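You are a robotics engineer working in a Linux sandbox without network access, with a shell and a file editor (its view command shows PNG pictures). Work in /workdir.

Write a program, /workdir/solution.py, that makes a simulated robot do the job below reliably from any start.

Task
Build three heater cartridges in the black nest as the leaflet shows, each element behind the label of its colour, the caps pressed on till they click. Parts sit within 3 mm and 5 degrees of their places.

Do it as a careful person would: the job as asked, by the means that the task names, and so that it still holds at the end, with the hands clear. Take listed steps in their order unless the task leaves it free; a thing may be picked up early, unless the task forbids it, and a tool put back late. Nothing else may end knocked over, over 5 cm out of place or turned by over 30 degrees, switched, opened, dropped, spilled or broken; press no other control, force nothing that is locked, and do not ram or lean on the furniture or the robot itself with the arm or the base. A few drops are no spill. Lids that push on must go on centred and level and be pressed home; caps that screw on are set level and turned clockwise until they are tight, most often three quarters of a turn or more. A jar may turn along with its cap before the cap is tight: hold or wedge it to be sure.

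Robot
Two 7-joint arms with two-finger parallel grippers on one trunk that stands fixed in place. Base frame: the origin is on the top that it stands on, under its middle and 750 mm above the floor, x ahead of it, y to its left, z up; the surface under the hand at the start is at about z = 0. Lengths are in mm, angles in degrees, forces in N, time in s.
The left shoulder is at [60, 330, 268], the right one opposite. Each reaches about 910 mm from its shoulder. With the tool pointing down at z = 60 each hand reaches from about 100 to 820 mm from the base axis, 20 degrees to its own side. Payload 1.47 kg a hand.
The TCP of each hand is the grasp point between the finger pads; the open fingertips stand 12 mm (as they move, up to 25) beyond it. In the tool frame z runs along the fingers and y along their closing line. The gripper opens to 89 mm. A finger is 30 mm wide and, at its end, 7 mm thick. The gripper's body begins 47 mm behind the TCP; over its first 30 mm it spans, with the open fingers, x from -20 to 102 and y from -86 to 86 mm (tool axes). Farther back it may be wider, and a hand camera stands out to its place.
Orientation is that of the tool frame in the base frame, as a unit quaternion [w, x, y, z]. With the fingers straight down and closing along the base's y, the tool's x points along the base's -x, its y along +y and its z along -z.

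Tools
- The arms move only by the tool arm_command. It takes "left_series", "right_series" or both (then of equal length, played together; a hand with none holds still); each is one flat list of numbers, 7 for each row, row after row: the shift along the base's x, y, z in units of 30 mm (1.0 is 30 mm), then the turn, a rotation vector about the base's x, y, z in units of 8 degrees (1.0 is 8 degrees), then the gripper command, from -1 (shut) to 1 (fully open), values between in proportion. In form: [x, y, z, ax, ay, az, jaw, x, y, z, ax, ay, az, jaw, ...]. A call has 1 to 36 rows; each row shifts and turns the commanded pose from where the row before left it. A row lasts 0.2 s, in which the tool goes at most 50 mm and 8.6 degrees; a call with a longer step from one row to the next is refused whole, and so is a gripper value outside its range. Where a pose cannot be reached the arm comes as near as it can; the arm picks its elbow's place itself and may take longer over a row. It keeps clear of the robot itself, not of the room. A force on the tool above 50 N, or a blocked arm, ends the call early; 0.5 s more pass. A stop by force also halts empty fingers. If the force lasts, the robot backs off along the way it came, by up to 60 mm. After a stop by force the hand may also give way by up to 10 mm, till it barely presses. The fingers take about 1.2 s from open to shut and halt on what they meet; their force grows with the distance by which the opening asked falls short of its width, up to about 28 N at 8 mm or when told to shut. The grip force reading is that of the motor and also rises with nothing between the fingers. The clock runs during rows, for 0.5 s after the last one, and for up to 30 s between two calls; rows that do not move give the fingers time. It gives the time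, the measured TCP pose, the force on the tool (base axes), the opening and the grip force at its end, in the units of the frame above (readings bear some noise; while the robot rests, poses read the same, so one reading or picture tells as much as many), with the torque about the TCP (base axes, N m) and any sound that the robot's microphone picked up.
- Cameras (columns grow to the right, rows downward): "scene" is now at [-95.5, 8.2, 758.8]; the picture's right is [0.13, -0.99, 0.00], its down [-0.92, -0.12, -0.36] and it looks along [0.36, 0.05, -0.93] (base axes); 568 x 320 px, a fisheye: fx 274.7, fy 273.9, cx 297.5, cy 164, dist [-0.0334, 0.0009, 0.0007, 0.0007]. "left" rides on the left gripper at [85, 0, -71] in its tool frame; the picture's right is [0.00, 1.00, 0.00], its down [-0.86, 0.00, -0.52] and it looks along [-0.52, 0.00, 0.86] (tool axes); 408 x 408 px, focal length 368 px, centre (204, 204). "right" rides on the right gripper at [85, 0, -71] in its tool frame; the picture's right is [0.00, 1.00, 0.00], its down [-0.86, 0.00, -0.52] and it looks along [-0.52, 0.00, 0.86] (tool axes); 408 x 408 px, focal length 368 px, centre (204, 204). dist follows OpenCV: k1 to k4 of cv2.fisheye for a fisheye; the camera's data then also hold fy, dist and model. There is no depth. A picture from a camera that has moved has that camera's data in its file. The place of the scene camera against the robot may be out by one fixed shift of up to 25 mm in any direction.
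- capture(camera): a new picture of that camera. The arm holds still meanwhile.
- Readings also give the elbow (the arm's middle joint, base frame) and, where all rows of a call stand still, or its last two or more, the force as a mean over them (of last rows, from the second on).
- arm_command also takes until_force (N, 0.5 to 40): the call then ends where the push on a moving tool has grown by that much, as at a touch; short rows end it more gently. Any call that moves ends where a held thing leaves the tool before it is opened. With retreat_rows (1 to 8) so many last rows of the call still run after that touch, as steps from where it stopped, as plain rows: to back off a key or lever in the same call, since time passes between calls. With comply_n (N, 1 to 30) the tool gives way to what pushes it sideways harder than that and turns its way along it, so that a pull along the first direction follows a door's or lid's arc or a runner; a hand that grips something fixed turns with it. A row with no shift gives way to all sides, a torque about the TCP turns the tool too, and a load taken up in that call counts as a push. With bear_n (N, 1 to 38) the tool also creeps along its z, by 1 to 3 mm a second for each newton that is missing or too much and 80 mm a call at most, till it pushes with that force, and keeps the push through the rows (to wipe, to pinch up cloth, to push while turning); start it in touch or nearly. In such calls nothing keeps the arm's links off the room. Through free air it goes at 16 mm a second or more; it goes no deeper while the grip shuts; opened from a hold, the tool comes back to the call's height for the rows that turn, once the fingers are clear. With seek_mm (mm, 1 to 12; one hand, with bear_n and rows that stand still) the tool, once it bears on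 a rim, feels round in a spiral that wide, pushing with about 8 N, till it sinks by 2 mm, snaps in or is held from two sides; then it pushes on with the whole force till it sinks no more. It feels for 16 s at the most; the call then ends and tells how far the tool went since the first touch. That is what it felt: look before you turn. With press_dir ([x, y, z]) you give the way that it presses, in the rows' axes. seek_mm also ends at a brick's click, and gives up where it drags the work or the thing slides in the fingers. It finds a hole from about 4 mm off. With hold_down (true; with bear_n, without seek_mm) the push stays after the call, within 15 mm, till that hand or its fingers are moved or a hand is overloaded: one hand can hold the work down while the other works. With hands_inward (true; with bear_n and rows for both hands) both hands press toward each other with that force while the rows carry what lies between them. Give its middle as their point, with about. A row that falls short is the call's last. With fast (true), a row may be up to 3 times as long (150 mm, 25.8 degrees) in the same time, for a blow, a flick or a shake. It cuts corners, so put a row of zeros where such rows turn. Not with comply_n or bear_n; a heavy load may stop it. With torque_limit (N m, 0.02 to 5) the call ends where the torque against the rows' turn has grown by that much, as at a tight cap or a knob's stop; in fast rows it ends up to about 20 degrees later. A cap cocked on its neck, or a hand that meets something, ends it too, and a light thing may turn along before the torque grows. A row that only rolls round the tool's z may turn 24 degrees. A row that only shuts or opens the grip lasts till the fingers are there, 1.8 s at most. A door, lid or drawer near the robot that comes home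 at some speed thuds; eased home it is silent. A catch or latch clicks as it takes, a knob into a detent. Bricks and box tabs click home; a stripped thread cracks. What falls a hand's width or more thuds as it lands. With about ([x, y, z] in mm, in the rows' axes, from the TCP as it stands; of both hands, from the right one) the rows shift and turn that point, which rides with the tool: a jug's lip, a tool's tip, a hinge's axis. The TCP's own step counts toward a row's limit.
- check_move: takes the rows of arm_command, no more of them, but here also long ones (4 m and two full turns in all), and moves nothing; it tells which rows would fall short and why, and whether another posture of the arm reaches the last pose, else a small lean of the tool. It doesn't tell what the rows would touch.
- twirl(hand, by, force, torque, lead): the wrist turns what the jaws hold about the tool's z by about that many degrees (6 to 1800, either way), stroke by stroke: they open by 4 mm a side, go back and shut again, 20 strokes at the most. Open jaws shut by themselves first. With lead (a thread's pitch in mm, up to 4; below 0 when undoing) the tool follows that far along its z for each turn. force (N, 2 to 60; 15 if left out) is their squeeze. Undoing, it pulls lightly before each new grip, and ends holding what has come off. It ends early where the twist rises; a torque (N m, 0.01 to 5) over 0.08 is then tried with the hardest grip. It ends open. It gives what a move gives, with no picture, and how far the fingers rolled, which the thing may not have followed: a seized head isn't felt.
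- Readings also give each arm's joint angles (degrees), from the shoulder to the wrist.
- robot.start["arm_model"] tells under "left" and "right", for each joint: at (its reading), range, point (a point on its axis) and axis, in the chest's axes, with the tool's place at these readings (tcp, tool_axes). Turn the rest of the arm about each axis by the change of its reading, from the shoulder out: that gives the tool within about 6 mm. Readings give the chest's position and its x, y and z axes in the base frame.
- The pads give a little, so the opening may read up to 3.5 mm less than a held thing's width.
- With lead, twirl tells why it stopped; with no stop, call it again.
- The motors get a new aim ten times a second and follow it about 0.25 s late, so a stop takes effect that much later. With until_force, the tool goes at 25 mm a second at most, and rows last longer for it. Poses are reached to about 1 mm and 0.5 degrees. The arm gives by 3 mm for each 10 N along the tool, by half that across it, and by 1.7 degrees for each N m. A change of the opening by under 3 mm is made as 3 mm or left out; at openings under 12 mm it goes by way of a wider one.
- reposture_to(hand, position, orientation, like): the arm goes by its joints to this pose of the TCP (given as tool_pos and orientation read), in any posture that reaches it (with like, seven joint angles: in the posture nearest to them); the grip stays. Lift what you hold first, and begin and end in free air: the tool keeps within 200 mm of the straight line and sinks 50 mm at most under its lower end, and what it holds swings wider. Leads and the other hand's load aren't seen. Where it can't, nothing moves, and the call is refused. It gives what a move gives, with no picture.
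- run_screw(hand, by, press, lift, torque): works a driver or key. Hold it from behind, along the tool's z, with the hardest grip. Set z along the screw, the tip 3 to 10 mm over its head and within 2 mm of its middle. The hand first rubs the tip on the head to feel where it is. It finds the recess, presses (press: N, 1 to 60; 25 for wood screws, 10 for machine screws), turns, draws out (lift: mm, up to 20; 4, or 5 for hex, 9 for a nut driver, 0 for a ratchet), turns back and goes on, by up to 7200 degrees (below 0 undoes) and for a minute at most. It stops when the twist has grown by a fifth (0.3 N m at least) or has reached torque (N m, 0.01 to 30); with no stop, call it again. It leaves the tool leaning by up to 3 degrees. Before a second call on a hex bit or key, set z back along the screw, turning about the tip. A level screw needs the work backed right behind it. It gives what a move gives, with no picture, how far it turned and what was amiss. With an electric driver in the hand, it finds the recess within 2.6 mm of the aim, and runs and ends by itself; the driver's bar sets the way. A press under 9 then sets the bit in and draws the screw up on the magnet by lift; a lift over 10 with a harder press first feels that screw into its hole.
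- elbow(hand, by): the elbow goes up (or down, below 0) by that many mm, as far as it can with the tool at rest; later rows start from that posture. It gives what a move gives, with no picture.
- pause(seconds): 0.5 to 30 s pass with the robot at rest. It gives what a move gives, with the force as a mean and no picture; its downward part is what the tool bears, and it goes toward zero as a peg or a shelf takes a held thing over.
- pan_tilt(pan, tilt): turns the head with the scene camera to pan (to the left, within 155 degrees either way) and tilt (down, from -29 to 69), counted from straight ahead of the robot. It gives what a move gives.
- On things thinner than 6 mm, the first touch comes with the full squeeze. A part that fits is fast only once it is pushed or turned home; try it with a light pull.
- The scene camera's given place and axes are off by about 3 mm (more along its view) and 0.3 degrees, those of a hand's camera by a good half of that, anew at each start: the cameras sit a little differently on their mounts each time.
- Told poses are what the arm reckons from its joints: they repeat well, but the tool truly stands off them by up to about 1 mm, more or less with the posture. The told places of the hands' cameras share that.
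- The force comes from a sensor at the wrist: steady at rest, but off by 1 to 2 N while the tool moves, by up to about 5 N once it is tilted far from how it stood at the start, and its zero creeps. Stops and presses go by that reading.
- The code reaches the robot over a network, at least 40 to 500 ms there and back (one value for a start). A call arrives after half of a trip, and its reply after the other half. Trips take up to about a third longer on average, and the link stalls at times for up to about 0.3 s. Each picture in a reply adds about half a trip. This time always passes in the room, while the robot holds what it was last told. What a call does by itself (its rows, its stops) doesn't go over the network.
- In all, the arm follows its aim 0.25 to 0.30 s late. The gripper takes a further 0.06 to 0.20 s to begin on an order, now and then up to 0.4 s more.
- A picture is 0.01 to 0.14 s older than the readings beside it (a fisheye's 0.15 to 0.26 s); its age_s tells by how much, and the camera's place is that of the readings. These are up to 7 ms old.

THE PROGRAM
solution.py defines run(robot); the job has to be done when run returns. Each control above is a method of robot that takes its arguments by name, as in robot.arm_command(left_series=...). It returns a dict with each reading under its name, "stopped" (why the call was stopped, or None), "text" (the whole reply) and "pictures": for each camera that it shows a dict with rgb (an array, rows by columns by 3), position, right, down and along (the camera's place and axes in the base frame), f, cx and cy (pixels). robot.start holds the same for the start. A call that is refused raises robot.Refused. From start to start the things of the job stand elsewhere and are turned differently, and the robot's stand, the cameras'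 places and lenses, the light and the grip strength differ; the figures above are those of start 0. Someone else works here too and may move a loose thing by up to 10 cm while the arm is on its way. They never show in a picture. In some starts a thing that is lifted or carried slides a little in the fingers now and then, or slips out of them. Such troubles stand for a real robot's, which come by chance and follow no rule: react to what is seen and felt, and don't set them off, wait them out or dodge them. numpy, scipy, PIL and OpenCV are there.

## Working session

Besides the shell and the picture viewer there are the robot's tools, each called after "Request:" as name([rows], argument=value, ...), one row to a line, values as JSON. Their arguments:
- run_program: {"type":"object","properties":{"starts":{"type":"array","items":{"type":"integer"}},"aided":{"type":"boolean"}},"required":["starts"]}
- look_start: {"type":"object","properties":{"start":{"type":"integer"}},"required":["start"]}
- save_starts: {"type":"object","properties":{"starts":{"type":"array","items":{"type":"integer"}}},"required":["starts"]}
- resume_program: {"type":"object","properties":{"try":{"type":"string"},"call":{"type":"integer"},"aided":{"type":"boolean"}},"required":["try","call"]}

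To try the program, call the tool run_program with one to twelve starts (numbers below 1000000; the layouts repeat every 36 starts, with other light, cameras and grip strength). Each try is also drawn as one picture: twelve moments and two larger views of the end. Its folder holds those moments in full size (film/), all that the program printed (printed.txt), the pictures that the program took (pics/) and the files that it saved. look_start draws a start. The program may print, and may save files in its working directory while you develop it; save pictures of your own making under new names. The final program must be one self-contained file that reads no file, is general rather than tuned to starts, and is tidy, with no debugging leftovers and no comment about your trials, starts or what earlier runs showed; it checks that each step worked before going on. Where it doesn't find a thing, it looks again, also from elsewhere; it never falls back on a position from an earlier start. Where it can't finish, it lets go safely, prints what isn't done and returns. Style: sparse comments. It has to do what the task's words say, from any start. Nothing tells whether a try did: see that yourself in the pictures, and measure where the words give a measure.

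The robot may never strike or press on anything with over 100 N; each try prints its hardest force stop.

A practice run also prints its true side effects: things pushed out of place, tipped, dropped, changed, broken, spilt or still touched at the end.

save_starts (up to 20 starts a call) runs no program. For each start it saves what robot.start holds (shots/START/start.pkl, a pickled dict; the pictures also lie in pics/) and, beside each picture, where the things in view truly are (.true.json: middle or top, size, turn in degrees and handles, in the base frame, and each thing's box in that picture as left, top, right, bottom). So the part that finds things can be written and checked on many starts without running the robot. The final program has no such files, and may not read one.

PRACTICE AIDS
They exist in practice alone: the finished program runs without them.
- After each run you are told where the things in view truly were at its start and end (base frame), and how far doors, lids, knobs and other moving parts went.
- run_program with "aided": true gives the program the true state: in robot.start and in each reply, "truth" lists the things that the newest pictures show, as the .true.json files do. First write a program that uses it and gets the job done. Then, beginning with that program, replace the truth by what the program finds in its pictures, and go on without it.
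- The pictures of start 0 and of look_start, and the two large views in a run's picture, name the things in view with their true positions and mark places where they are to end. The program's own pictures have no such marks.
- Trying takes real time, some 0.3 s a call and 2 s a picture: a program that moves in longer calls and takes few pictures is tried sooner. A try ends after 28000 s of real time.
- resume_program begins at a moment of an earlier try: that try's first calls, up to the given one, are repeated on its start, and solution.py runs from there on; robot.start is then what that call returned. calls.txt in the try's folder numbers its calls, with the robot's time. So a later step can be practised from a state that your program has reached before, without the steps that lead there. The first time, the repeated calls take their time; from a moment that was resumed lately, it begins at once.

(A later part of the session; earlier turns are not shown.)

```bash
cd /workdir && ls && wc -l src/*.py && cat mk.sh && ls runs | tail -30
```

```text
dev
lib.py
mk.sh
pics
runs
shots
solution.py
src
start0
up.py
v
   63 src/00_head.py
   88 src/10_view.py
  100 src/15_edges.py
   89 src/20_nest.py
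  247 src/30_parts.py
   49 src/35_hand.py
  143 src/37_bench.py
  202 src/40_arm.py
  611 src/50_job.py
 1592 total
cd /workdir && cat src/*.py dev/dbg.py > solution.py && cp solution.py lib.py && python3 -c "import lib"
007_start0
008_start16
009_start11
009_start12
009_start14
009_start16
010_start0
010_start14
010_start2
010_start6
011_start0
011_start28
011_start33
011_start7
012_start0
013_start0
014_start12
014_start28
014_start33
015_start0
016_start0
016_start12
016_start14
016_start16
016_start2
016_start29
016_start31
016_start32
016_start33
016_start7
```

```bash
cd /workdir && cat src/00_head.py src/10_view.py src/15_edges.py src/20_nest.py
```

```text
"""Builds three heater cartridges: barrels, elements, wick tubes, seals, caps."""
import copy
import itertools
import math
from dataclasses import dataclass, replace

import cv2
import numpy as np
from scipy import ndimage
from scipy.optimize import least_squares
from scipy.spatial.transform import Rotation

UP = np.array([0.0, 0.0, 1.0])
HANDS = ("left", "right")
COLOURS = ("red", "yellow", "blue")


def unit(v):
    v = np.asarray(v, float)
    return v / (np.linalg.norm(v, axis=-1, keepdims=True) + 1e-12)


def norm(v):
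    return float(np.linalg.norm(v))


def wrap(angle):
    return (angle + 180.0) % 360.0 - 180.0


def heading(angle):
    return np.array([math.cos(math.radians(angle)), math.sin(math.radians(angle)), 0.0])


def bearing(v):
    return math.degrees(math.atan2(v[1], v[0]))


def turn(rotvec):
    """Rotation matrix of a rotation vector in degrees."""
    return cv2.Rodrigues(np.radians(np.asarray(rotvec, float)))[0]


def turn_between(a, b):
    return Rotation.from_matrix(b @ a.T).as_rotvec(degrees=True)


def angle_between(a, b):
    return math.degrees(math.acos(np.clip(unit(a) @ unit(b), -1, 1)))


def at_height(p, z):
    return np.array([p[0], p[1], z], float)


class Trouble(Exception):
    """The job cannot go on."""


class Dropped(Exception):
    """A part has left the fingers."""


# ---------------------------------------------------------------- pictures

class View:
    """A picture together with its camera's geometry."""

    def __init__(self, data, camera):
        self.camera = camera
        self.told_place = np.array(data["position"], float)
        u, _, v = np.linalg.svd(np.array([data["right"], data["down"], data["along"]], float))
        self.told_axes = u @ v
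        self.place, self.axes, self.drift = self.told_place, self.told_axes, np.zeros(3)
        self.focal = np.array([data["f"], data.get("fy", data["f"])], float)
        self.centre = np.array([data["cx"], data["cy"]], float) - 0.5
        self.dist = data.get("dist") if data.get("model") == "fisheye" else None
        self.rgb = np.asarray(data["rgb"])[..., :3].astype(np.float32)
        self.size = np.array(self.rgb.shape[1::-1])
        self.covered = None
        self._tints = None

    def without(self, mask):
        """The same view with the masked pixels taken as out of sight."""
        other = copy.copy(self)
        other.covered = mask.astype(np.float32)
        return other

    def correct(self, mount):
        """Applies a mounting error: shift (mm) and turn (degrees) in the camera's axes."""
        self.place = self.told_place - self.drift + mount[:3] @ self.told_axes
        self.axes = turn(mount[3:]) @ self.told_axes
        return self

    def _bend(self, t):
        k = self.dist
        return t * (1 + k[0] * t ** 2 + k[1] * t ** 4 + k[2] * t ** 6 + k[3] * t ** 8)

    def project(self, points):
        q = (np.asarray(points, float) - self.place) @ self.axes.T
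        if self.dist is None:
            return self.centre + self.focal * q[..., :2] / np.maximum(q[..., 2:], 1.0)
        r = np.linalg.norm(q[..., :2], axis=-1, keepdims=True) + 1e-9
        return self.centre + self.focal * q[..., :2] / r * self._bend(np.arctan2(r, q[..., 2:]))

    def on_plane(self, pixels, z):
        q = (np.asarray(pixels, float) - self.centre) / self.focal
        if self.dist is not None:
            r = np.linalg.norm(q, axis=-1, keepdims=True) + 1e-9
            t = r
            for _ in range(6):
                t = t + r - self._bend(t)
            q = q / r * np.tan(np.minimum(t, 1.5))
        ray = np.concatenate([q, np.ones_like(q[..., :1])], -1) @ self.axes
        return self.place + ray * (z - self.place[2]) / np.minimum(ray[..., 2:], -1e-3)

    def shows(self, pixels, margin=1.0):
        inside = np.all((pixels >= margin) & (pixels <= self.size - 1 - margin), axis=-1)
        return inside if self.covered is None else inside & (self.sample(pixels, self.covered) < 0.01)

    def sample(self, pixels, image=None):
        image = self.rgb if image is None else image
        at = [pixels[..., 1], pixels[..., 0]]
        if image.ndim == 2:
            return ndimage.map_coordinates(image, at, order=1, mode="nearest", output=np.float32)
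        return np.stack([self.sample(pixels, image[..., c]) for c in range(image.shape[2])], -1)

    def scale(self, point):
        """Pixels per millimetre at a point."""
        return self.focal[0] / norm(point - self.place)

    @property
    def tints(self):
        """Masks of the green table top and of the three colours; white-balanced log ratios."""
        if self._tints is None:
            rgb = cv2.GaussianBlur(self.rgb, (0, 0), 0.8) + 6
            gr, gb = np.log(rgb[..., 1] / rgb[..., 0]), np.log(rgb[..., 1] / rgb[..., 2])
            green = (gr > 0.13) & (gr < 0.55) & (gb > -0.12) & (gb < 0.3)
            if green.mean() > 0.05:
                gb = gb - np.clip(np.median(gb[green]) - 0.06, -0.08, 0.08)
                gr = gr - np.clip(np.percentile(gr[green], 70) - 0.29, -0.05, 0.06)
            light = rgb.mean(-1) - 6
            self._tints = {
                "table": (gr > 0.115) & (gb > -0.13) & (gb < 0.3) & (light > 14) & (light < 190),
                "red": (gr < -0.45) & (gb < 0.3),
                "yellow": (gb > 0.6) & (gr < 0.05) & (gr > -0.45),
                "blue": (gb < -0.3) & (gr > 0.1),
                "gr": gr, "gb": gb, "light": light}
        return self._tints


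# ---------------------------------------------------------------- edge fitting

@dataclass
class Outline:
    """Model points in a thing's own axes, with the way in which their edge runs."""
    points: np.ndarray
    runs: np.ndarray
    swell: np.ndarray

    @staticmethod
    def join(parts):
        return Outline(*(np.concatenate([getattr(p, n) for p in parts]) for n in ("points", "runs", "swell")))

    def only(self, keep):
        return Outline(self.points[keep], self.runs[keep], self.swell[keep])


def ring(radius, z, count, centre=(0.0, 0.0), swell=0.0):
    a = np.arange(count) * 2 * math.pi / count
    out = np.column_stack([np.cos(a), np.sin(a), 0 * a])
    return Outline(out * radius + [*centre, z], np.cross(UP, out), np.full(count, swell))


def rectangle(x0, x1, y0, y1, z, spacing):
    corners = np.array([[x0, y0, z], [x1, y0, z], [x1, y1, z], [x0, y1, z], [x0, y0, z]], float)
    sides = []
    for a, b in zip(corners, corners[1:]):
        s = np.arange(2.0, norm(b - a) - 1.9, spacing)[:, None]
        sides.append(Outline(a + s * unit(b - a), unit(b - a) + 0 * s, np.zeros(len(s))))
    return Outline.join(sides)


def image_normals(view, points, runs):
    pixels = view.project(points)
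    along = unit(view.project(points + 0.1 * runs) - pixels)
    return pixels, np.column_stack([along[:, 1], -along[:, 0]])


def contrast(view, pixels, normals):
    """Relative change of colour across an edge at these pixels."""
    a, b = view.sample(pixels + 0.8 * normals), view.sample(pixels - 0.8 * normals)
    return np.linalg.norm(a - b, axis=-1) / np.sqrt((a + b).mean(-1) / 2 + 20)


def find_edges(view, pixels, normals, reach):
    """The offset of the nearest clear edge along each normal, and how clear it is (0 to 1)."""
    offsets = np.arange(-reach - 0.5, reach + 0.51, 0.25)
    g = contrast(view, pixels[:, None] + offsets[:, None] * normals[:, None], normals[:, None])
    g = ndimage.gaussian_filter1d(g, 1.5, axis=1, mode="nearest")
    mid = g[:, 1:-1]
    peaks = np.where((mid >= g[:, :-2]) & (mid > g[:, 2:]), mid, 0)
    k = np.argmax(np.minimum(peaks, 4 + 0.1 * peaks) / (1 + (offsets[1:-1] / reach) ** 2), axis=1)
    i = np.arange(len(k))
    left, top, right = g[i, k], g[i, k + 1], g[i, k + 2]
    found = offsets[k + 1] + 0.125 * np.clip((right - left) / (2 * top - left - right + 1e-6), -1, 1)
    return found, np.clip((peaks[i, k] - 0.4) / 1.2, 0, 1) * view.shows(pixels, reach + 1)


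def fit_edges(model, start, spread, reaches):
    """Fits parameters to edges; model(x) gives (view, points, runs, swell) for each picture.

    The parameters are held to zero with the given spreads. Returns them with the
    share of the visible model points that lie on an edge.
    """
    x, spread, share = np.array(start, float), np.array(spread, float), 0.0
    for reach in reaches:
        aims = []
        for view, points, runs, _ in model(x):
            pixels, normals = image_normals(view, points, runs)
            found, weight = find_edges(view, pixels, normals, reach)
            aims.append((pixels + found[:, None] * normals, normals, weight, view.shows(pixels, reach + 1)))
        weight, shown = (np.concatenate([aim[k] for aim in aims]) for k in (2, 3))

        def misses(v):
            return np.concatenate([((view.project(points) - aim[0]) * aim[1]).sum(1) + swell
                                   for (view, points, _, swell), aim in zip(model(v), aims)])

        for _ in range(4):
            miss = misses(x)
            slopes = np.column_stack([(misses(x + d) - miss) / 0.01 for d in 0.01 * np.eye(len(x))])
            w = weight / (1 + (miss / (0.25 * reach)) ** 2)
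            x -= np.linalg.solve((slopes.T * w) @ slopes + np.diag(1 / spread ** 2),
                                 (slopes.T * w) @ miss + x / spread ** 2)
        share = float(np.sum((np.abs(misses(x)) < 0.8) * np.minimum(2 * weight, 1)) / max(shown.sum(), 1))
    return x, share


def best_shift(view, points, runs, shifts):
    """The shift among those given that lays the points on the strongest edges."""
    _, normals = image_normals(view, points, runs)
    pixels = view.project(points + shifts[:, None])
    strength = np.minimum(contrast(view, pixels, normals[None]), 3) * view.shows(pixels)
    return shifts[np.argmax(strength.mean(1))]


def shift_grid(reach, step, first=(1, 0, 0), second=(0, 1, 0)):
    s = np.arange(-reach, reach + 1e-6, step)
    return np.array([a * np.array(first) + b * np.array(second) for a in s for b in s if a * a + b * b <= reach ** 2 * 1.1])


# ---------------------------------------------------------------- the nest

NEST_TOP, PITCH, SOCKET_R = 24.0, 62.0, 16.5
NEST_FRONT, NEST_BACK, NEST_HALF = -39.85, 27.7, 94.7
LABEL_X, LABEL_HALF = -30.0, (7.2, 23.2)


@dataclass
class Nest:
    centre: np.ndarray
    yaw: float
    colours: tuple

    def point(self, x, y, z=0.0):
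        """Nest coordinates (from the middle socket's rim; labels at -x) to the base frame."""
        x, y, z = (np.asarray(v, float)[..., None] for v in (x, y, z))
        return self.centre + x * heading(self.yaw) + y * heading(self.yaw + 90) + z * UP

    def socket(self, i):
        return self.point(0, (i - 1) * PITCH)


def nest_likeness(view, nest):
    def share(mask, x, y, z=0.0):
        pixels = view.project(nest.point(*np.meshgrid(x, y), z))
        return float(np.mean(view.sample(pixels, mask.astype(np.float32)) * view.shows(pixels)))

    t = view.tints
    labels = [share(t[c], LABEL_X + np.arange(-5, 6, 2.5), (i - 1) * PITCH + np.arange(-20, 21, 4))
              for i, c in enumerate(nest.colours)]
    along = np.arange(-85, 86, 10)
    body = share(~t["table"] & (t["light"] < 130), np.arange(-15, 24, 6), along)
    around = share(t["table"], [-70, 60], along, -NEST_TOP)
    return min(np.mean(labels) / 0.7, 1) * body * min(around / 0.7, 1)


def find_nest(views):
    """Looks for three coloured labels in a row on a dark block."""
    best, best_score = None, 0.5
    for view in views:
        spots = []
        for colour in COLOURS:
            mask = cv2.morphologyEx(view.tints[colour].astype(np.uint8), cv2.MORPH_CLOSE, np.ones((3, 3)))
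            _, _, stats, centres = cv2.connectedComponentsWithStats(mask)
            places = view.on_plane(centres[1:], NEST_TOP)
            spots.append([(colour, p) for p, area in zip(places, stats[1:, 4])
                          if 80 < area / view.scale(p) ** 2 < 1200 and norm(p) < 700])
        for trio in itertools.product(*spots):
            for a, b, c in itertools.permutations(trio):
                if abs(norm(c[1] - a[1]) - 2 * PITCH) > 16 or norm((a[1] + c[1]) / 2 - b[1]) > 12:
                    continue
                yaw = bearing(c[1] - a[1]) - 90
                nest = Nest((a[1] + b[1] + c[1]) / 3 - LABEL_X * heading(yaw), yaw, (a[0], b[0], c[0]))
                score = nest_likeness(view, nest) * (0.8 if view.camera == "scene" else 1)
                if score > best_score:
                    best, best_score = nest, score
    return best


def nest_outline():
    parts = [rectangle(NEST_FRONT, NEST_BACK, -NEST_HALF, NEST_HALF, 0.0, 5.0)]
    for y in (-PITCH, 0.0, PITCH):
        parts.append(ring(SOCKET_R, 0.0, 36, (0.0, y)))
        parts.append(rectangle(LABEL_X - LABEL_HALF[0], LABEL_X + LABEL_HALF[0],
                               y - LABEL_HALF[1], y + LABEL_HALF[1], 0.5, 3.0))
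    return Outline.join(parts)


def calibrate(views, nest):
    """Finds a hand camera's mounting error and the nest from pictures at several wrist angles."""
    outline = nest_outline()
    axes = turn([0, 0, nest.yaw])
    spread = np.array([3, 3, 3, 0.3, 0.3, 0.3, 20, 20, 0.02, 0.02, 3])

    def model(x):
        r = turn(x[8:11]) @ axes
        points = nest.centre + [x[6], x[7], 0] + outline.points @ r.T
        return [(view.correct(x[:6]), points, outline.runs @ r.T, 0.0) for view in views]

    seen = [view.project(points + best_shift(view, points, runs, shift_grid(16, 1)))[::9]
            for view, points, runs, _ in model(np.zeros(11))]

    def misses(x):
        return np.concatenate([0.1 * (m[0].project(m[1][::9]) - s).ravel() for m, s in zip(model(x), seen)] + [x / spread])

    x, share = fit_edges(model, least_squares(misses, np.zeros(11)).x, spread, (5, 4, 3, 2, 1.5))
    return x[:6], Nest(nest.centre + [x[6], x[7], 0], nest.yaw + x[10], nest.colours), share
```

```bash
cd /workdir && cat src/30_parts.py src/35_hand.py src/37_bench.py
```

```text
# ---------------------------------------------------------------- the parts

@dataclass(frozen=True)
class Shape:
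    solids: tuple     # convex pieces, each a tuple of (radius, height) circles
    marks: tuple      # (radius, height) circles that show on the top face
    radius: float
    height: float
    grip_width: float
    mouth: tuple = ()   # (radius, height) of the opening that tells one end from the other


def chamfered(radius, low, high, edge):
    return (radius - edge, low), (radius, low + edge), (radius, high - edge), (radius - edge, high)


ELEMENT = Shape((chamfered(12.0, 0, 4, 0.7), chamfered(4.0, 4, 66, 0.9)), (), 12.0, 66.0, 8.0)
SHAPES = {
    "barrel": Shape((chamfered(16.0, 0, 52, 0.8),), ((13.4, 51.6),), 16.0, 52.0, 32.0, (13.4, 51.6)),
    "wick": Shape((chamfered(12.4, 0, 40, 0.8),), ((4.5, 39.2),), 12.4, 40.0, 24.8),
    "seal": Shape((chamfered(12.4, 0, 8, 0.6),), ((4.4, 7.3),), 12.4, 8.0, 24.8),
    "cap": Shape((chamfered(19.4, 0, 16, 0.1),), ((4.6, 16.0), (19.3, 16.0)), 19.4, 16.0, 38.8, (16.6, 0.2)),
    "red": ELEMENT, "yellow": ELEMENT, "blue": ELEMENT}


@dataclass(eq=False)
class Part:
    kind: str
    foot: np.ndarray
    axis: np.ndarray
    score: float = 0.0

    @property
    def shape(self):
        return SHAPES[self.kind]

    def point(self, height):
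        return self.foot + height * self.axis

    @property
    def middle(self):
        return self.point(self.shape.height / 2)

    @property
    def top(self):
        return self.point(self.shape.height)

    @property
    def stance(self):
        return "upright" if self.axis[2] > 0.7 else "inverted" if self.axis[2] < -0.7 else "lying"

    @property
    def axes(self):
        x = unit(np.cross(self.axis, [0, 1, 0] if abs(self.axis[1]) < 0.9 else [1, 0, 0]))
        return np.column_stack([x, np.cross(self.axis, x), self.axis])

    def moved(self, shift, rotvec=(0, 0, 0)):
        axis = turn(rotvec) @ self.axis
        return replace(self, foot=self.middle + shift - axis * self.shape.height / 2, axis=axis)

    def flipped(self):
        return replace(self, foot=self.top, axis=-self.axis)

    def from_tool(self, at, axes):
        return replace(self, foot=at + axes @ self.foot, axis=axes @ self.axis)

    def in_tool(self, at, axes):
        return replace(self, foot=(self.foot - at) @ axes, axis=self.axis @ axes)

    def surface(self):
        local = np.concatenate([ring(r, z, 16).points for solid in self.shape.solids for r, z in solid])
        return self.foot + local @ self.axes.T

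    def hulls(self, view, count=48):
        """For each convex piece, the corners of its silhouette: in the part's axes, and as pixels."""
        result = []
        for solid in self.shape.solids:
            local = np.concatenate([ring(r, z, count).points for r, z in solid])
            pixels = view.project(self.foot + local @ self.axes.T)
            order = cv2.convexHull(pixels.astype(np.float32), returnPoints=False).ravel()
            result.append((local[order], pixels[order].astype(np.float32)))
        return result

    def outline(self, view, lowest=-1.0):
        hulls, parts = self.hulls(view), []
        for k, (local, pixels) in enumerate(hulls):
            ends = np.roll(local, -1, 0)
            length = np.linalg.norm(np.roll(pixels, -1, 0) - pixels, axis=1)
            way = np.concatenate([[0], np.cumsum(length)])
            s = np.linspace(0, way[-1], int(np.clip(way[-1] / 2.5, 24, 140)), endpoint=False)
            i = np.searchsorted(way, s, side="right") - 1
            points = local[i] + (ends - local)[i] * ((s - way[i]) / length[i])[:, None]
            at = view.project(self.foot + points @ self.axes.T)
            keep = points[:, 2] > lowest
            for _, other in hulls[:k] + hulls[k + 1:]:
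                keep &= np.array([cv2.pointPolygonTest(other, (float(u), float(v)), True) < -1.5 for u, v in at])
            parts.append(Outline(points, unit(ends - local)[i], np.ones(len(i))).only(keep))
        if unit(view.place - self.top) @ self.axis > 0.25:
            parts += [ring(r, z, int(np.clip(2 * r * view.scale(self.top), 12, 60))) for r, z in self.shape.marks]
        return Outline.join(parts)

    def silhouette(self, view, corner, size):
        mask = np.zeros(size, np.uint8)
        for _, pixels in self.hulls(view, 16):
            cv2.fillConvexPoly(mask, np.round((pixels - corner) * 16).astype(np.int32), 1, shift=4)
        return mask > 0


def resting(kind, middle, yaw=None):
    """A part on the table with its middle over a point: upright, or lying with its top toward yaw."""
    shape = SHAPES[kind]
    axis, z = UP, shape.height / 2
    if yaw is not None:
        axis = unit(heading(yaw) - UP * (shape.radius - shape.grip_width / 2) / (shape.height - 4))
        z = shape.radius + axis[2] * (shape.height / 2 - 4)
    return Part(kind, at_height(middle, z) - axis * shape.height / 2, axis)


def refine(view, part, shifts, turns=(), search=0.0, lowest=-1.0, reaches=(3.5, 2.5, 1.5)):
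    """Lays a part's outline on the picture's edges.

    shifts and turns list the directions in which it is free, each scaled by how far it may be off.
    """
    if search:
        outline = part.outline(view, lowest)
        grid = shift_grid(search, max(0.7, 1.1 / view.scale(part.top)), unit(shifts[0]), unit(shifts[1]))
        part = part.moved(best_shift(view, part.foot + outline.points @ part.axes.T, outline.runs @ part.axes.T, grid))
    outline = part.outline(view, lowest)
    points, runs = part.foot + outline.points @ part.axes.T - part.middle, outline.runs @ part.axes.T
    free = np.zeros((len(shifts) + len(turns), 6))
    free[:len(shifts), :3] = np.reshape(shifts, (-1, 3))
    free[len(shifts):, 3:] = np.reshape(turns, (-1, 3))

    def model(x):
        change = x[1:] @ free
        r = turn(change[3:])
        return [(view, part.middle + change[:3] + points @ r.T, runs @ r.T, 0.15 * x[0] * outline.swell)]

    x, share = fit_edges(model, np.zeros(1 + len(free)), np.full(1 + len(free), 3.0), reaches)
    change = x[1:] @ free
    return replace(part.moved(change[:3], change[3:]), score=share)


LEVEL = ((3.0, 0.0, 0.0), (0.0, 3.0, 0.0))


def refine_resting(view, part, search=0.0):
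    return refine(view, part, LEVEL, [8 * UP] if part.stance == "lying" else [], search)


def right_way_round(view, part):
    """Flips a barrel or cap if the end that faces the camera is not the one it was taken for."""
    facing = unit(view.place - part.middle) @ part.axis
    if not part.shape.mouth or abs(facing) < 0.3 or view.scale(part.middle) < 1.3:
        return part
    radius, height = part.shape.mouth
    toward = part if (height > part.shape.height / 2) == (facing > 0) else part.flipped()
    mouth = ring(radius, height, 48)
    pixels, normals = image_normals(view, toward.foot + mouth.points @ toward.axes.T, mouth.runs @ toward.axes.T)
    offsets, clarity = find_edges(view, pixels, normals, 2.0)
    share = np.sum(clarity * (np.abs(offsets) < 1.5)) / max(view.shows(pixels, 3).sum(), 1)
    log("mouth", part.kind, part.stance, round(facing, 2), round(float(share), 2))
    return toward if share > 0.4 else toward.flipped()


def colour_match(view, part, inside):
    """How well the pixels of a blob suit a kind of part (0 to 1)."""
    t = view.tints
    shares = {c: float(np.mean(t[c][inside])) for c in COLOURS}
    if part.kind in COLOURS:
        return min(shares[part.kind] / 0.3, 1.0)
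    if max(shares.values()) > 0.15:
        return 0.0
    light = t["light"][inside]
    lit = (light > np.percentile(light, 35)) & (light <= max(np.percentile(light, 50), 235))
    cream = float(np.median((t["gb"] - t["gr"])[inside][lit])) if lit.any() else 0.0
    bright = np.percentile(light, 85) / np.median(t["light"][t["table"]])
    warm = float(np.clip((cream - 0.04) / 0.1, 0, 1))
    match = 0.6 + 0.4 * (warm if part.kind == "wick" else 1 - warm)
    if part.kind == "cap":
        return match * float(np.interp(bright, [0.6, 0.9, 2.4, 3.2], [0.3, 1, 1, 0.7]))
    return match * float(np.interp(bright, [1.0, 1.7], [0.3, 1]))


def read_blob(view, inside, hidden, toppled):
    """The part that best explains a blob, given as arrays of rows and columns."""
    pixels = np.column_stack(inside[::-1]).astype(float)
    corner = pixels.min(0) - 40
    size = tuple((pixels.max(0) - corner + 41).astype(int)[::-1])
    blob = np.zeros(size, bool)
    blob[tuple((pixels - corner).astype(int).T[::-1])] = True
    left, top = corner.astype(int) + 40
    shown = ~np.pad(hidden, 40, constant_values=True)[top:top + size[0], left:left + size[1]]

    def overlap(part):
        mask = part.silhouette(view, corner, size)
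        return np.sum(mask & blob) / (np.sum((mask & shown) | blob) + 0.3 * np.sum(mask & ~shown))

    def centred(part):
        for _ in range(3):
            rows, columns = np.nonzero(part.silhouette(view, corner, size) & shown)
            if len(rows):
                here, there = view.on_plane([corner + [columns.mean(), rows.mean()], pixels.mean(0)], part.middle[2])
                part = part.moved(there - here)
        return part

    guesses = []
    for kind, shape in SHAPES.items():
        spot = view.on_plane(pixels.mean(0), shape.height / 3)
        match = colour_match(view, resting(kind, spot), inside)
        if match < 0.35:
            continue
        parts = [(centred(resting(kind, spot)), 1.0)]
        if toppled:
            parts += [(centred(resting(kind, spot, yaw)), 0.93) for yaw in range(0, 360 if kind in COLOURS else 180, 12)]
        guesses += sorted(((overlap(p), match * prior, p) for p, prior in parts), key=lambda g: -g[0])[:3]
    best = None
    for fit, match, part in sorted(guesses, key=lambda g: -g[0] * g[1])[:4]:
        if fit > 0.45:
            part = refine_resting(view, part)
            part = refine_resting(view, right_way_round(view, part)) if toppled else part
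            part.score = match * overlap(part) * (0.35 + 0.65 * part.score)
            best = part if best is None or part.score > best.score else best
    return best


def on_table(p):
    return -200 < p[0] < 720 and abs(p[1]) < 560


def detect(view, hidden, toppled=False):
    """The loose parts that stand out against the table in one picture, outside the hidden mask."""
    labels, _ = ndimage.label(ndimage.binary_opening(~view.tints["table"] & ~hidden, np.ones((2, 2))), np.ones((3, 3)))
    found = []
    for k, box in enumerate(ndimage.find_objects(labels)):
        rows, columns = np.nonzero(ndimage.binary_fill_holes(labels[box] == k + 1))
        inside = (rows + box[0].start, columns + box[1].start)
        pixels = np.column_stack(inside[::-1])
        spot = view.on_plane(pixels.mean(0), 15.0)
        area = len(pixels) / view.scale(spot) ** 2
        if len(pixels) > 20 and 200 < area < 4500 and on_table(spot) and view.shows(pixels).all():
            part = read_blob(view, inside, hidden, toppled)
            if part is not None and part.score > 0.35:
                found.append(part)
    return found


# ---------------------------------------------------------------- the hand's shape

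FULL_OPENING = 89.0
FINGER = ((0.0, 7.5), (32.0, 13.0), (55.0, 36.0), (72.0, 42.0))   # distance from the tip, thickness


def tip_depth(opening):
    """How far the fingertips stand beyond the TCP; they move on a linkage."""
    return math.sqrt(55.0 ** 2 - ((opening - 17.0) / 2) ** 2) - 29.8


def finger_points(opening, side):
    return np.array([[x, side * (opening / 2 + share * np.interp(back, *zip(*FINGER))), tip_depth(opening) - back]
                     for back in range(0, 73, 8) for x in (-15, -7.5, 0, 7.5, 15) for share in (0, 0.5, 1)])


def hand_points(opening):
    """Points on the fingers, the gripper's body, its camera and the wrist, in the tool's axes."""
    body = [[x, y, -47] for x in range(-20, 21, 10) for y in range(-50, 51, 10)]
    camera = [[x, y, z] for x in range(30, 103, 12) for y in range(-24, 25, 12) for z in (-47, -77)]
    wrist = [ring(48, z, 20).points for z in range(-77, -300, -30)]
    return np.concatenate([finger_points(opening, 1), finger_points(opening, -1), body, camera, *wrist])


def tool_axes(yaw, lean=0.0):
    """Fingers down, camera on the side that yaw points to; lean tips the wrist to that side."""
    x, y = heading(yaw), heading(yaw - 90)
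    return turn(-lean * y) @ np.column_stack([x, y, -UP])


@dataclass
class Pose:
    at: np.ndarray
    yaw: float
    lean: float = 0.0

    @staticmethod
    def of(at, axes):
        yaw = bearing(axes[:, 1]) + 90
        return Pose(np.array(at), yaw, math.degrees(math.atan2(-axes[:, 2] @ heading(yaw), -axes[2, 2])))

    @property
    def axes(self):
        return tool_axes(self.yaw, self.lean)

    def moved(self, shift):
        return replace(self, at=self.at + shift)


# ---------------------------------------------------------------- what is on the table

CELL, CORNER, CELLS = 5.0, np.array([-200.0, -700.0]), (193, 281)
TALL = 285.0
WALL_Y = -525.0   # till the side wall has been seen
POST = ((0, 0, 56, 0, 62), (-5, 0, 36, 0, 900), (40, 0, 34, 125, 168))
STACK_TOP, BASE_KEEP_OUT = 82.0, 73.0
STOCK = {"barrel": 3, "wick": 3, "seal": 3, "cap": 3, "red": 1, "yellow": 1, "blue": 1}


def paint(mask, view, points):
    """Fills the outline of a convex thing into a mask."""
    points = points[(points - view.place) @ view.axes[2] > 15]
    if len(points) > 2:
        pixels = np.clip(view.project(points), -20000, 20000).astype(np.float32)
        cv2.fillConvexPoly(mask, np.round(cv2.convexHull(pixels)).astype(np.int32), 1)


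def drum(x, y, radius, low, high):
    return np.concatenate([ring(radius, z, 20, (x, y)).points for z in np.linspace(low, high, 2 + int((high - low) / 40))])


def behind_hand(view):
    """Where the fingers and what they hold show in a picture."""
    mask = np.zeros(view.size[::-1], np.uint8)
    if view.camera != "scene":
        for side in (1, -1):
            paint(mask, view, view.tool_at + finger_points(view.opening, side) @ view.tool_axes.T)
        if view.held is not None:
            mask |= view.held.from_tool(view.tool_at, view.tool_axes).silhouette(view, 0, mask.shape)
    return ndimage.binary_dilation(mask, iterations=5)


class Bench:
    """The nest, the loose parts and the tall things, as far as they have been seen."""

    def __init__(self, shoulders):
        self.shoulders, self.nest, self.wall = shoulders, None, WALL_Y
        self.parts, self.built = [], [[], [], []]
        self.upset = False   # whether parts may have fallen over
        self.cells = np.dstack([np.moveaxis(np.indices(CELLS), 0, -1) * CELL + CORNER, np.zeros(CELLS)])
        self.bare = np.zeros(CELLS, bool)
        self.room = 380.0 - self.cells[..., 0]

    def robot_drums(self):
        """Upright cylinders (x, y, radius, low, high) for the post and the arms' bases."""
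        return list(POST) + [(*s[:2], r, 0, z) for s in self.shoulders for r, z in ((63, 12), (48, 150))]

    def stack_drums(self):
        return [(*self.nest.socket(i)[:2], 20, 0, STACK_TOP) for i in range(3) if self.built[i]]

    def drums(self, skip=()):
        drums = list(POST) + [(*s[:2], BASE_KEEP_OUT, 0, 150) for s in self.shoulders] + self.stack_drums()
        if self.nest is not None:
            drums += [(*self.nest.point(x, y)[:2], 19, 0, NEST_TOP) for x in (-24, 12) for y in np.linspace(-79, 79, 9)]
            drums += [(*self.nest.point(-6, y)[:2], 18, 0, 9) for y in (-108, 108)]
        for part in self.parts:
            if all(norm(part.middle - other.middle) > 1 for other in skip):
                shape = part.shape
                if part.stance == "lying":
                    drums += [(*part.point(h)[:2], shape.radius, 0, 2 * shape.radius) for h in np.linspace(4, shape.height - 4, 4)]
                else:
                    drums.append((*part.foot[:2], shape.radius, 0, shape.height))
        return np.array(drums, float)

    def clearance(self, points, skip=()):
        """How far the points keep from everything but the table top and the skipped parts."""
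        x, y, radius, low, high = self.drums(skip).T
        out = np.hypot(points[:, :1] - x, points[:, 1:2] - y) - radius
        over = np.maximum(points[:, 2:] - high, np.where(low > 0, low, -99) - points[:, 2:])
        near = np.hypot(np.maximum(out, 0), np.maximum(over, 0)) + np.minimum(np.maximum(out, over), 0)
        room = ndimage.map_coordinates(self.room, ((points[:, :2] - CORNER) / CELL).T, order=1, mode="nearest")
        tall = np.maximum(room + 0.2 * points[:, 2], points[:, 2] - TALL)
        return float(min(near.min(), tall.min(), (points[:, 1] - self.wall).min()))

    def room_at(self, points, pose, skip=()):
        return self.clearance(pose.at + points @ pose.axes.T, skip)

    def hidden(self, view):
        """Where the fingers, the robot and the nest show in a picture."""
        mask = np.zeros(view.size[::-1], np.uint8)
        for x, y, radius, low, high in self.robot_drums() + self.stack_drums():
            paint(mask, view, drum(x, y, radius + 2, low, min(high + 1, view.place[2] - 30)))
        for xs, ys, top in (((NEST_FRONT - 2, NEST_BACK + 2), (-NEST_HALF - 2, NEST_HALF + 2), 1), ((-23, 11), (-123, 123), -17)):
            paint(mask, view, self.nest.point(*np.reshape(np.meshgrid(xs, ys, (top, -NEST_TOP)), (3, -1))))
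        return ndimage.binary_dilation(mask, iterations=2) | behind_hand(view)

    def wanted(self, kind):
        return STOCK[kind] - sum(stack.count(kind) for stack in self.built)

    def loose(self, kind):
        sure = [p for p in self.parts if p.kind == kind and p.score > 0.42]
        return sorted(sure, key=lambda p: -p.score)[:self.wanted(kind)]

    def missing(self):
        return [kind for kind in STOCK if len(self.loose(kind)) < self.wanted(kind)]

    def near(self, point, reach):
        return sorted((p for p in self.parts if norm((p.middle - point)[:2]) < reach), key=lambda p: norm(p.middle - point))

    def observe(self, view):
        """Brings the parts and the map of bare table up to date."""
        table = view.tints["table"].astype(np.float32)

        def green(points):
            pixels = view.project(points)
            return view.sample(pixels, table) * view.shows(pixels) * ((points - view.place) @ view.axes[2] > 20)

        self.bare |= green(self.cells) > 0.9
        self.parts = [p for p in self.parts if np.mean(green(p.middle + shift_grid(7, 3.5))) < 0.85]
        hidden = self.hidden(view)
        self.enter(view, detect(view, hidden, self.upset))
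        if self.upset and self.missing():
            for part in self.parts:
                if (part.middle - view.place) @ view.axes[2] > 60:
                    hidden = hidden | ndimage.binary_dilation(part.silhouette(view, 0, hidden.shape), iterations=3)
            self.enter(view, detect(view, hidden, True))
        self.map_tall_things()

    def enter(self, view, parts):
        for part in parts:
            if self.on_fixture(part):
                continue
            part.score *= float(np.interp(view.scale(part.middle), [0.5, 1.0, 1.6], [0.7, 0.9, 1.0]))
            rivals = [p for p in self.parts if norm((p.middle - part.middle)[:2]) < 0.8 * (p.shape.radius + part.shape.radius)]
            if all(p.score < part.score + 0.05 for p in rivals):
                self.parts = [p for p in self.parts if p not in rivals] + [part]

    def on_fixture(self, part):
        x, y, _ = turn([0, 0, -self.nest.yaw]) @ (part.middle - self.nest.centre)
        return ((NEST_FRONT < x < NEST_BACK and abs(y) < NEST_HALF) or (abs(x + 6) < 15 and abs(y) < 122)
                or any(low == 0 and norm(part.middle[:2] - (cx, cy)) < r + 4 for cx, cy, r, low, _ in self.robot_drums()))

    def map_tall_things(self):
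        """Wide patches that never showed bare table are taken to be tall: the leaflet, a carton, a wall."""
        x, y = self.cells[..., 0], self.cells[..., 1]
        rows = np.nonzero(self.bare.sum(0) > 20)[0]
        self.wall = min(CORNER[1] + CELL * rows[0], -500.0) if len(rows) else WALL_Y
        unseen = ~self.bare & ((x > self.nest.centre[0] + 70) | (np.abs(y) > 500))
        unseen = ndimage.binary_opening(np.pad(unseen, 6, mode="edge"), np.ones((11, 11)))[6:-6, 6:-6]
        self.room = CELL * (ndimage.distance_transform_edt(~unseen) - ndimage.distance_transform_edt(unseen))
```

```bash
cd /workdir && cat src/40_arm.py
```

```text
# ---------------------------------------------------------------- arms

ROW_MM, ROW_DEG = 20.0, 6.0
ELBOW_RADIUS, ELBOW_REACH, WRIST_RADIUS = 48.0, 105.0, 95.0


class Chain:
    """One arm's kinematics."""

    def __init__(self, model, chest):
        self.zero, self.limits = np.array(model["at"], float), np.array(model["range"], float)
        self.points, self.spins = np.array(model["point"]) + chest, unit(model["axis"])
        self.tcp, self.axes = np.array(model["tcp"]) + chest, np.array(model["tool_axes"]).T
        self.shoulder = self.points[0]
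        self.side = float(np.sign(self.shoulder[1]))
        self.wall = WALL_Y

    def forward(self, joints):
        """The TCP, the tool's axes, and a point and a direction for each joint."""
        r, t, points, spins = np.eye(3), np.zeros(3), [], []
        for point, spin, angle in zip(self.points, self.spins, joints - self.zero):
            points.append(r @ point + t)
            spins.append(r @ spin)
            m = turn(spin * angle)
            t, r = t + r @ (point - m @ point), r @ m
        return r @ self.tcp + t, r @ self.axes, np.array(points), np.array(spins)

    def solve(self, pose, joints):
        ease, axes = np.array([1, 1, 0.1, 1, 0.6, 1, 1]), pose.axes
        for _ in range(25):
            at, now, points, spins = self.forward(joints)
            miss = np.concatenate([pose.at - at, 200 * cv2.Rodrigues(axes @ now.T)[0].ravel()])
            if norm(miss) < 0.5:
                return joints if np.all(np.abs(joints - self.limits.mean(1)) < np.ptp(self.limits, axis=1) / 2 - 2) else None
            slopes = np.vstack([np.cross(spins, at - points).T, 200 * spins.T]) * ease
            step = ease * (slopes.T @ np.linalg.solve(slopes @ slopes.T + 25 * np.eye(6), miss))
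            joints = joints + np.degrees(step * min(1, 0.4 / np.abs(step).max()))
        return None

    def wall_gap(self, joints):
        """How far the elbow, a drum along its joint's axis, and the wrist keep from the side wall."""
        _, _, points, spins = self.forward(joints)
        along = min(abs(spins[3, 1]), 1.0)
        elbow = points[3, 1] - ELBOW_REACH * along - ELBOW_RADIUS * math.sqrt(1 - along ** 2)
        return min(elbow, points[4, 1] - WRIST_RADIUS) - self.wall

    def posture(self, pose):
        """Joint angles for a pose, with the elbow upright and clear of the wall; or None."""
        way = bearing(pose.at - 200 * pose.axes[:, 2] - self.shoulder)
        joints = self.solve(pose, np.array([-self.side * way, -10, 0, 140, 0, 50, self.side * wrap(pose.yaw - way)]))
        return joints if joints is not None and self.wall_gap(joints) > 18 else None


class Arm:
    """One hand: its commanded pose, its camera and what it holds."""

    def __init__(self, robot, name):
        self.robot, self.name, self.reading = robot, name, robot.start
        self.chain = Chain(robot.start["arm_model"][name], np.array(robot.start["chest position"]))
        self.at, self.axes = self.measured()
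        self.asked = self.opening
        first = View(robot.start["pictures"][name], name)
        self.camera_at = (first.told_place - self.at) @ self.axes
        self.camera_axes = first.told_axes @ self.axes
        self.mount, self.drift = np.zeros(6), np.zeros(3)
        self.held = self.held_as_seen = None
        self.parked = self.clicked = False

    def read(self, what):
        return self.reading[f"{self.name}_{what}"]

    @property
    def opening(self):
        return self.read("opening")

    @property
    def joints(self):
        return np.array(self.read("joint angles"), float)

    def measured(self):
        w, x, y, z = self.read("orientation")
        return np.array(self.read("tool_pos"), float), Rotation.from_quat([x, y, z, w]).as_matrix()

    @property
    def pose(self):
        return Pose.of(self.at, self.axes)

    @property
    def load(self):
        """The held part in the base frame."""
        return self.held.from_tool(*self.measured())

    @property
    def tips_height(self):
        return self.measured()[0][2] - tip_depth(self.opening)

    @property
    def grips(self):
        return self.opening > self.asked + 0.3

    def around(self, radius, way, z, yaw=0.0, lean=0.0):
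        """A pose given from the shoulder; yaw counts from the way to it."""
        return Pose(at_height(self.chain.shoulder + radius * heading(way), z), way + yaw, lean)

    def outline(self):
        points = hand_points(max(self.opening, self.asked))
        return points if self.held is None else np.concatenate([points, self.held.surface()])

    def rows(self, path, step=ROW_MM):
        rows, at, axes = [], self.at, self.axes
        jaw = 2 * np.clip(self.asked / FULL_OPENING, 0, 1) - 1
        for pose in path:
            shift, rotvec = pose.at - at, turn_between(axes, pose.axes)
            n = max(1, math.ceil(max(norm(shift) / step, norm(rotvec) / ROW_DEG)))
            rows += [[*(shift / n / 30), *(rotvec / n / 8), jaw]] * n
            at, axes = pose.at, pose.axes
        return rows

    def series(self, rows):
        return {f"{self.name}_series": [float(v) for row in rows for v in row]}

    def take(self, reading):
        """Takes in a reading; returns whether the hand is where it was sent."""
        self.reading, self.parked = reading, False
        at, axes = self.measured()
        arrived = not reading["stopped"] and norm(at - self.at) < 4 and norm(turn_between(axes, self.axes)) < 2
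        log(self.name, "at", at, "err", at - self.at, "F", self.read("force"), "w", self.opening, self.read("grip_force"), "t", reading["t"], "gap", round(self.chain.wall_gap(self.joints)), extra(reading))
        if not arrived:
            self.at, self.axes = at, axes
        sounds = " ".join(line for line in reading["text"].splitlines() if line.startswith("heard"))
        self.clicked |= "snap" in sounds or "click" in sounds
        if self.held is not None and ("left the tool" in str(reading["stopped"]) or not self.grips):
            raise Dropped(self)
        return arrived

    def send(self, rows, **options):
        for i in range(0, len(rows), 36):
            reading = self.robot.arm_command(**self.series(rows[i:i + 36]), **options)
            for row in rows[i:i + 36]:
                self.at = self.at + 30 * np.array(row[:3])
                self.axes = turn(8 * np.array(row[3:6])) @ self.axes
            if not self.take(reading):
                return False
        return True

    def follow(self, *path, step=ROW_MM, rest=0, **options):
        return self.send(self.rows(list(path) + [path[-1]] * rest, step), **options)

    def rise(self, z):
        for _ in range(3):
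            if self.at[2] < z - 1:
                self.follow(self.pose.moved((z - self.at[2]) * UP))

    def bear(self, force, **options):
        """Pushes along the fingers with a steady force."""
        self.follow(self.pose, rest=5, bear_n=force, **options)
        self.at = self.measured()[0]

    def can_follow(self, *path):
        text = self.robot.check_move(**self.series(self.rows(path, 40.0)))["text"]
        log("check", text[:300]) if "fall short" in text else 0
        return "fall short" not in text

    def grip(self, opening):
        self.asked = opening
        self.send([[0.0] * 6 + self.rows([self.pose])[0][6:]])

    def swing(self, pose, joints):
        """Goes to a pose by the joints; returns whether it got there, or None if that is refused."""
        x, y, z, w = Rotation.from_matrix(pose.axes).as_quat()
        try:
            reading = self.robot.reposture_to(hand=self.name, position=pose.at.tolist(),
                                              orientation=[w, x, y, z], like=joints.tolist())
        except self.robot.Refused as refusal:
            log("refused", pose, joints, str(refusal)[:300])
            return None
        self.at, self.axes = pose.at.copy(), pose.axes
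        log("swing", np.round(joints), np.round(reading[self.name + "_joint angles"] - joints))
        return self.take(reading)

    def look(self):
        view = View(self.robot.capture(camera=self.name)["pictures"][self.name], self.name)
        view.opening, view.held, view.read_pose = self.opening, self.held, self.measured()
        keep(self.locate(view))
        return self.locate(view)

    def locate(self, view):
        view.drift = self.drift
        view.tool_axes = view.told_axes.T @ self.camera_axes
        view.tool_at = view.told_place - self.drift - view.tool_axes @ self.camera_at
        return view.correct(self.mount)

    def match_camera(self, views):
        """Finds how the camera's told poses lie against the hand's, from pictures at several wrist angles."""
        self.camera_axes = Rotation.from_matrix([v.told_axes @ v.read_pose[1] for v in views]).mean().as_matrix()
        slopes = np.vstack([np.hstack([v.told_axes.T @ self.camera_axes, np.eye(3)[:, :2]]) for v in views])
        x = np.linalg.lstsq(slopes, np.concatenate([v.told_place - v.read_pose[0] for v in views]), rcond=None)[0]
        self.camera_at, self.drift = x[:3], at_height(x[3:], 0)
        for view in views:
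            self.locate(view)
```

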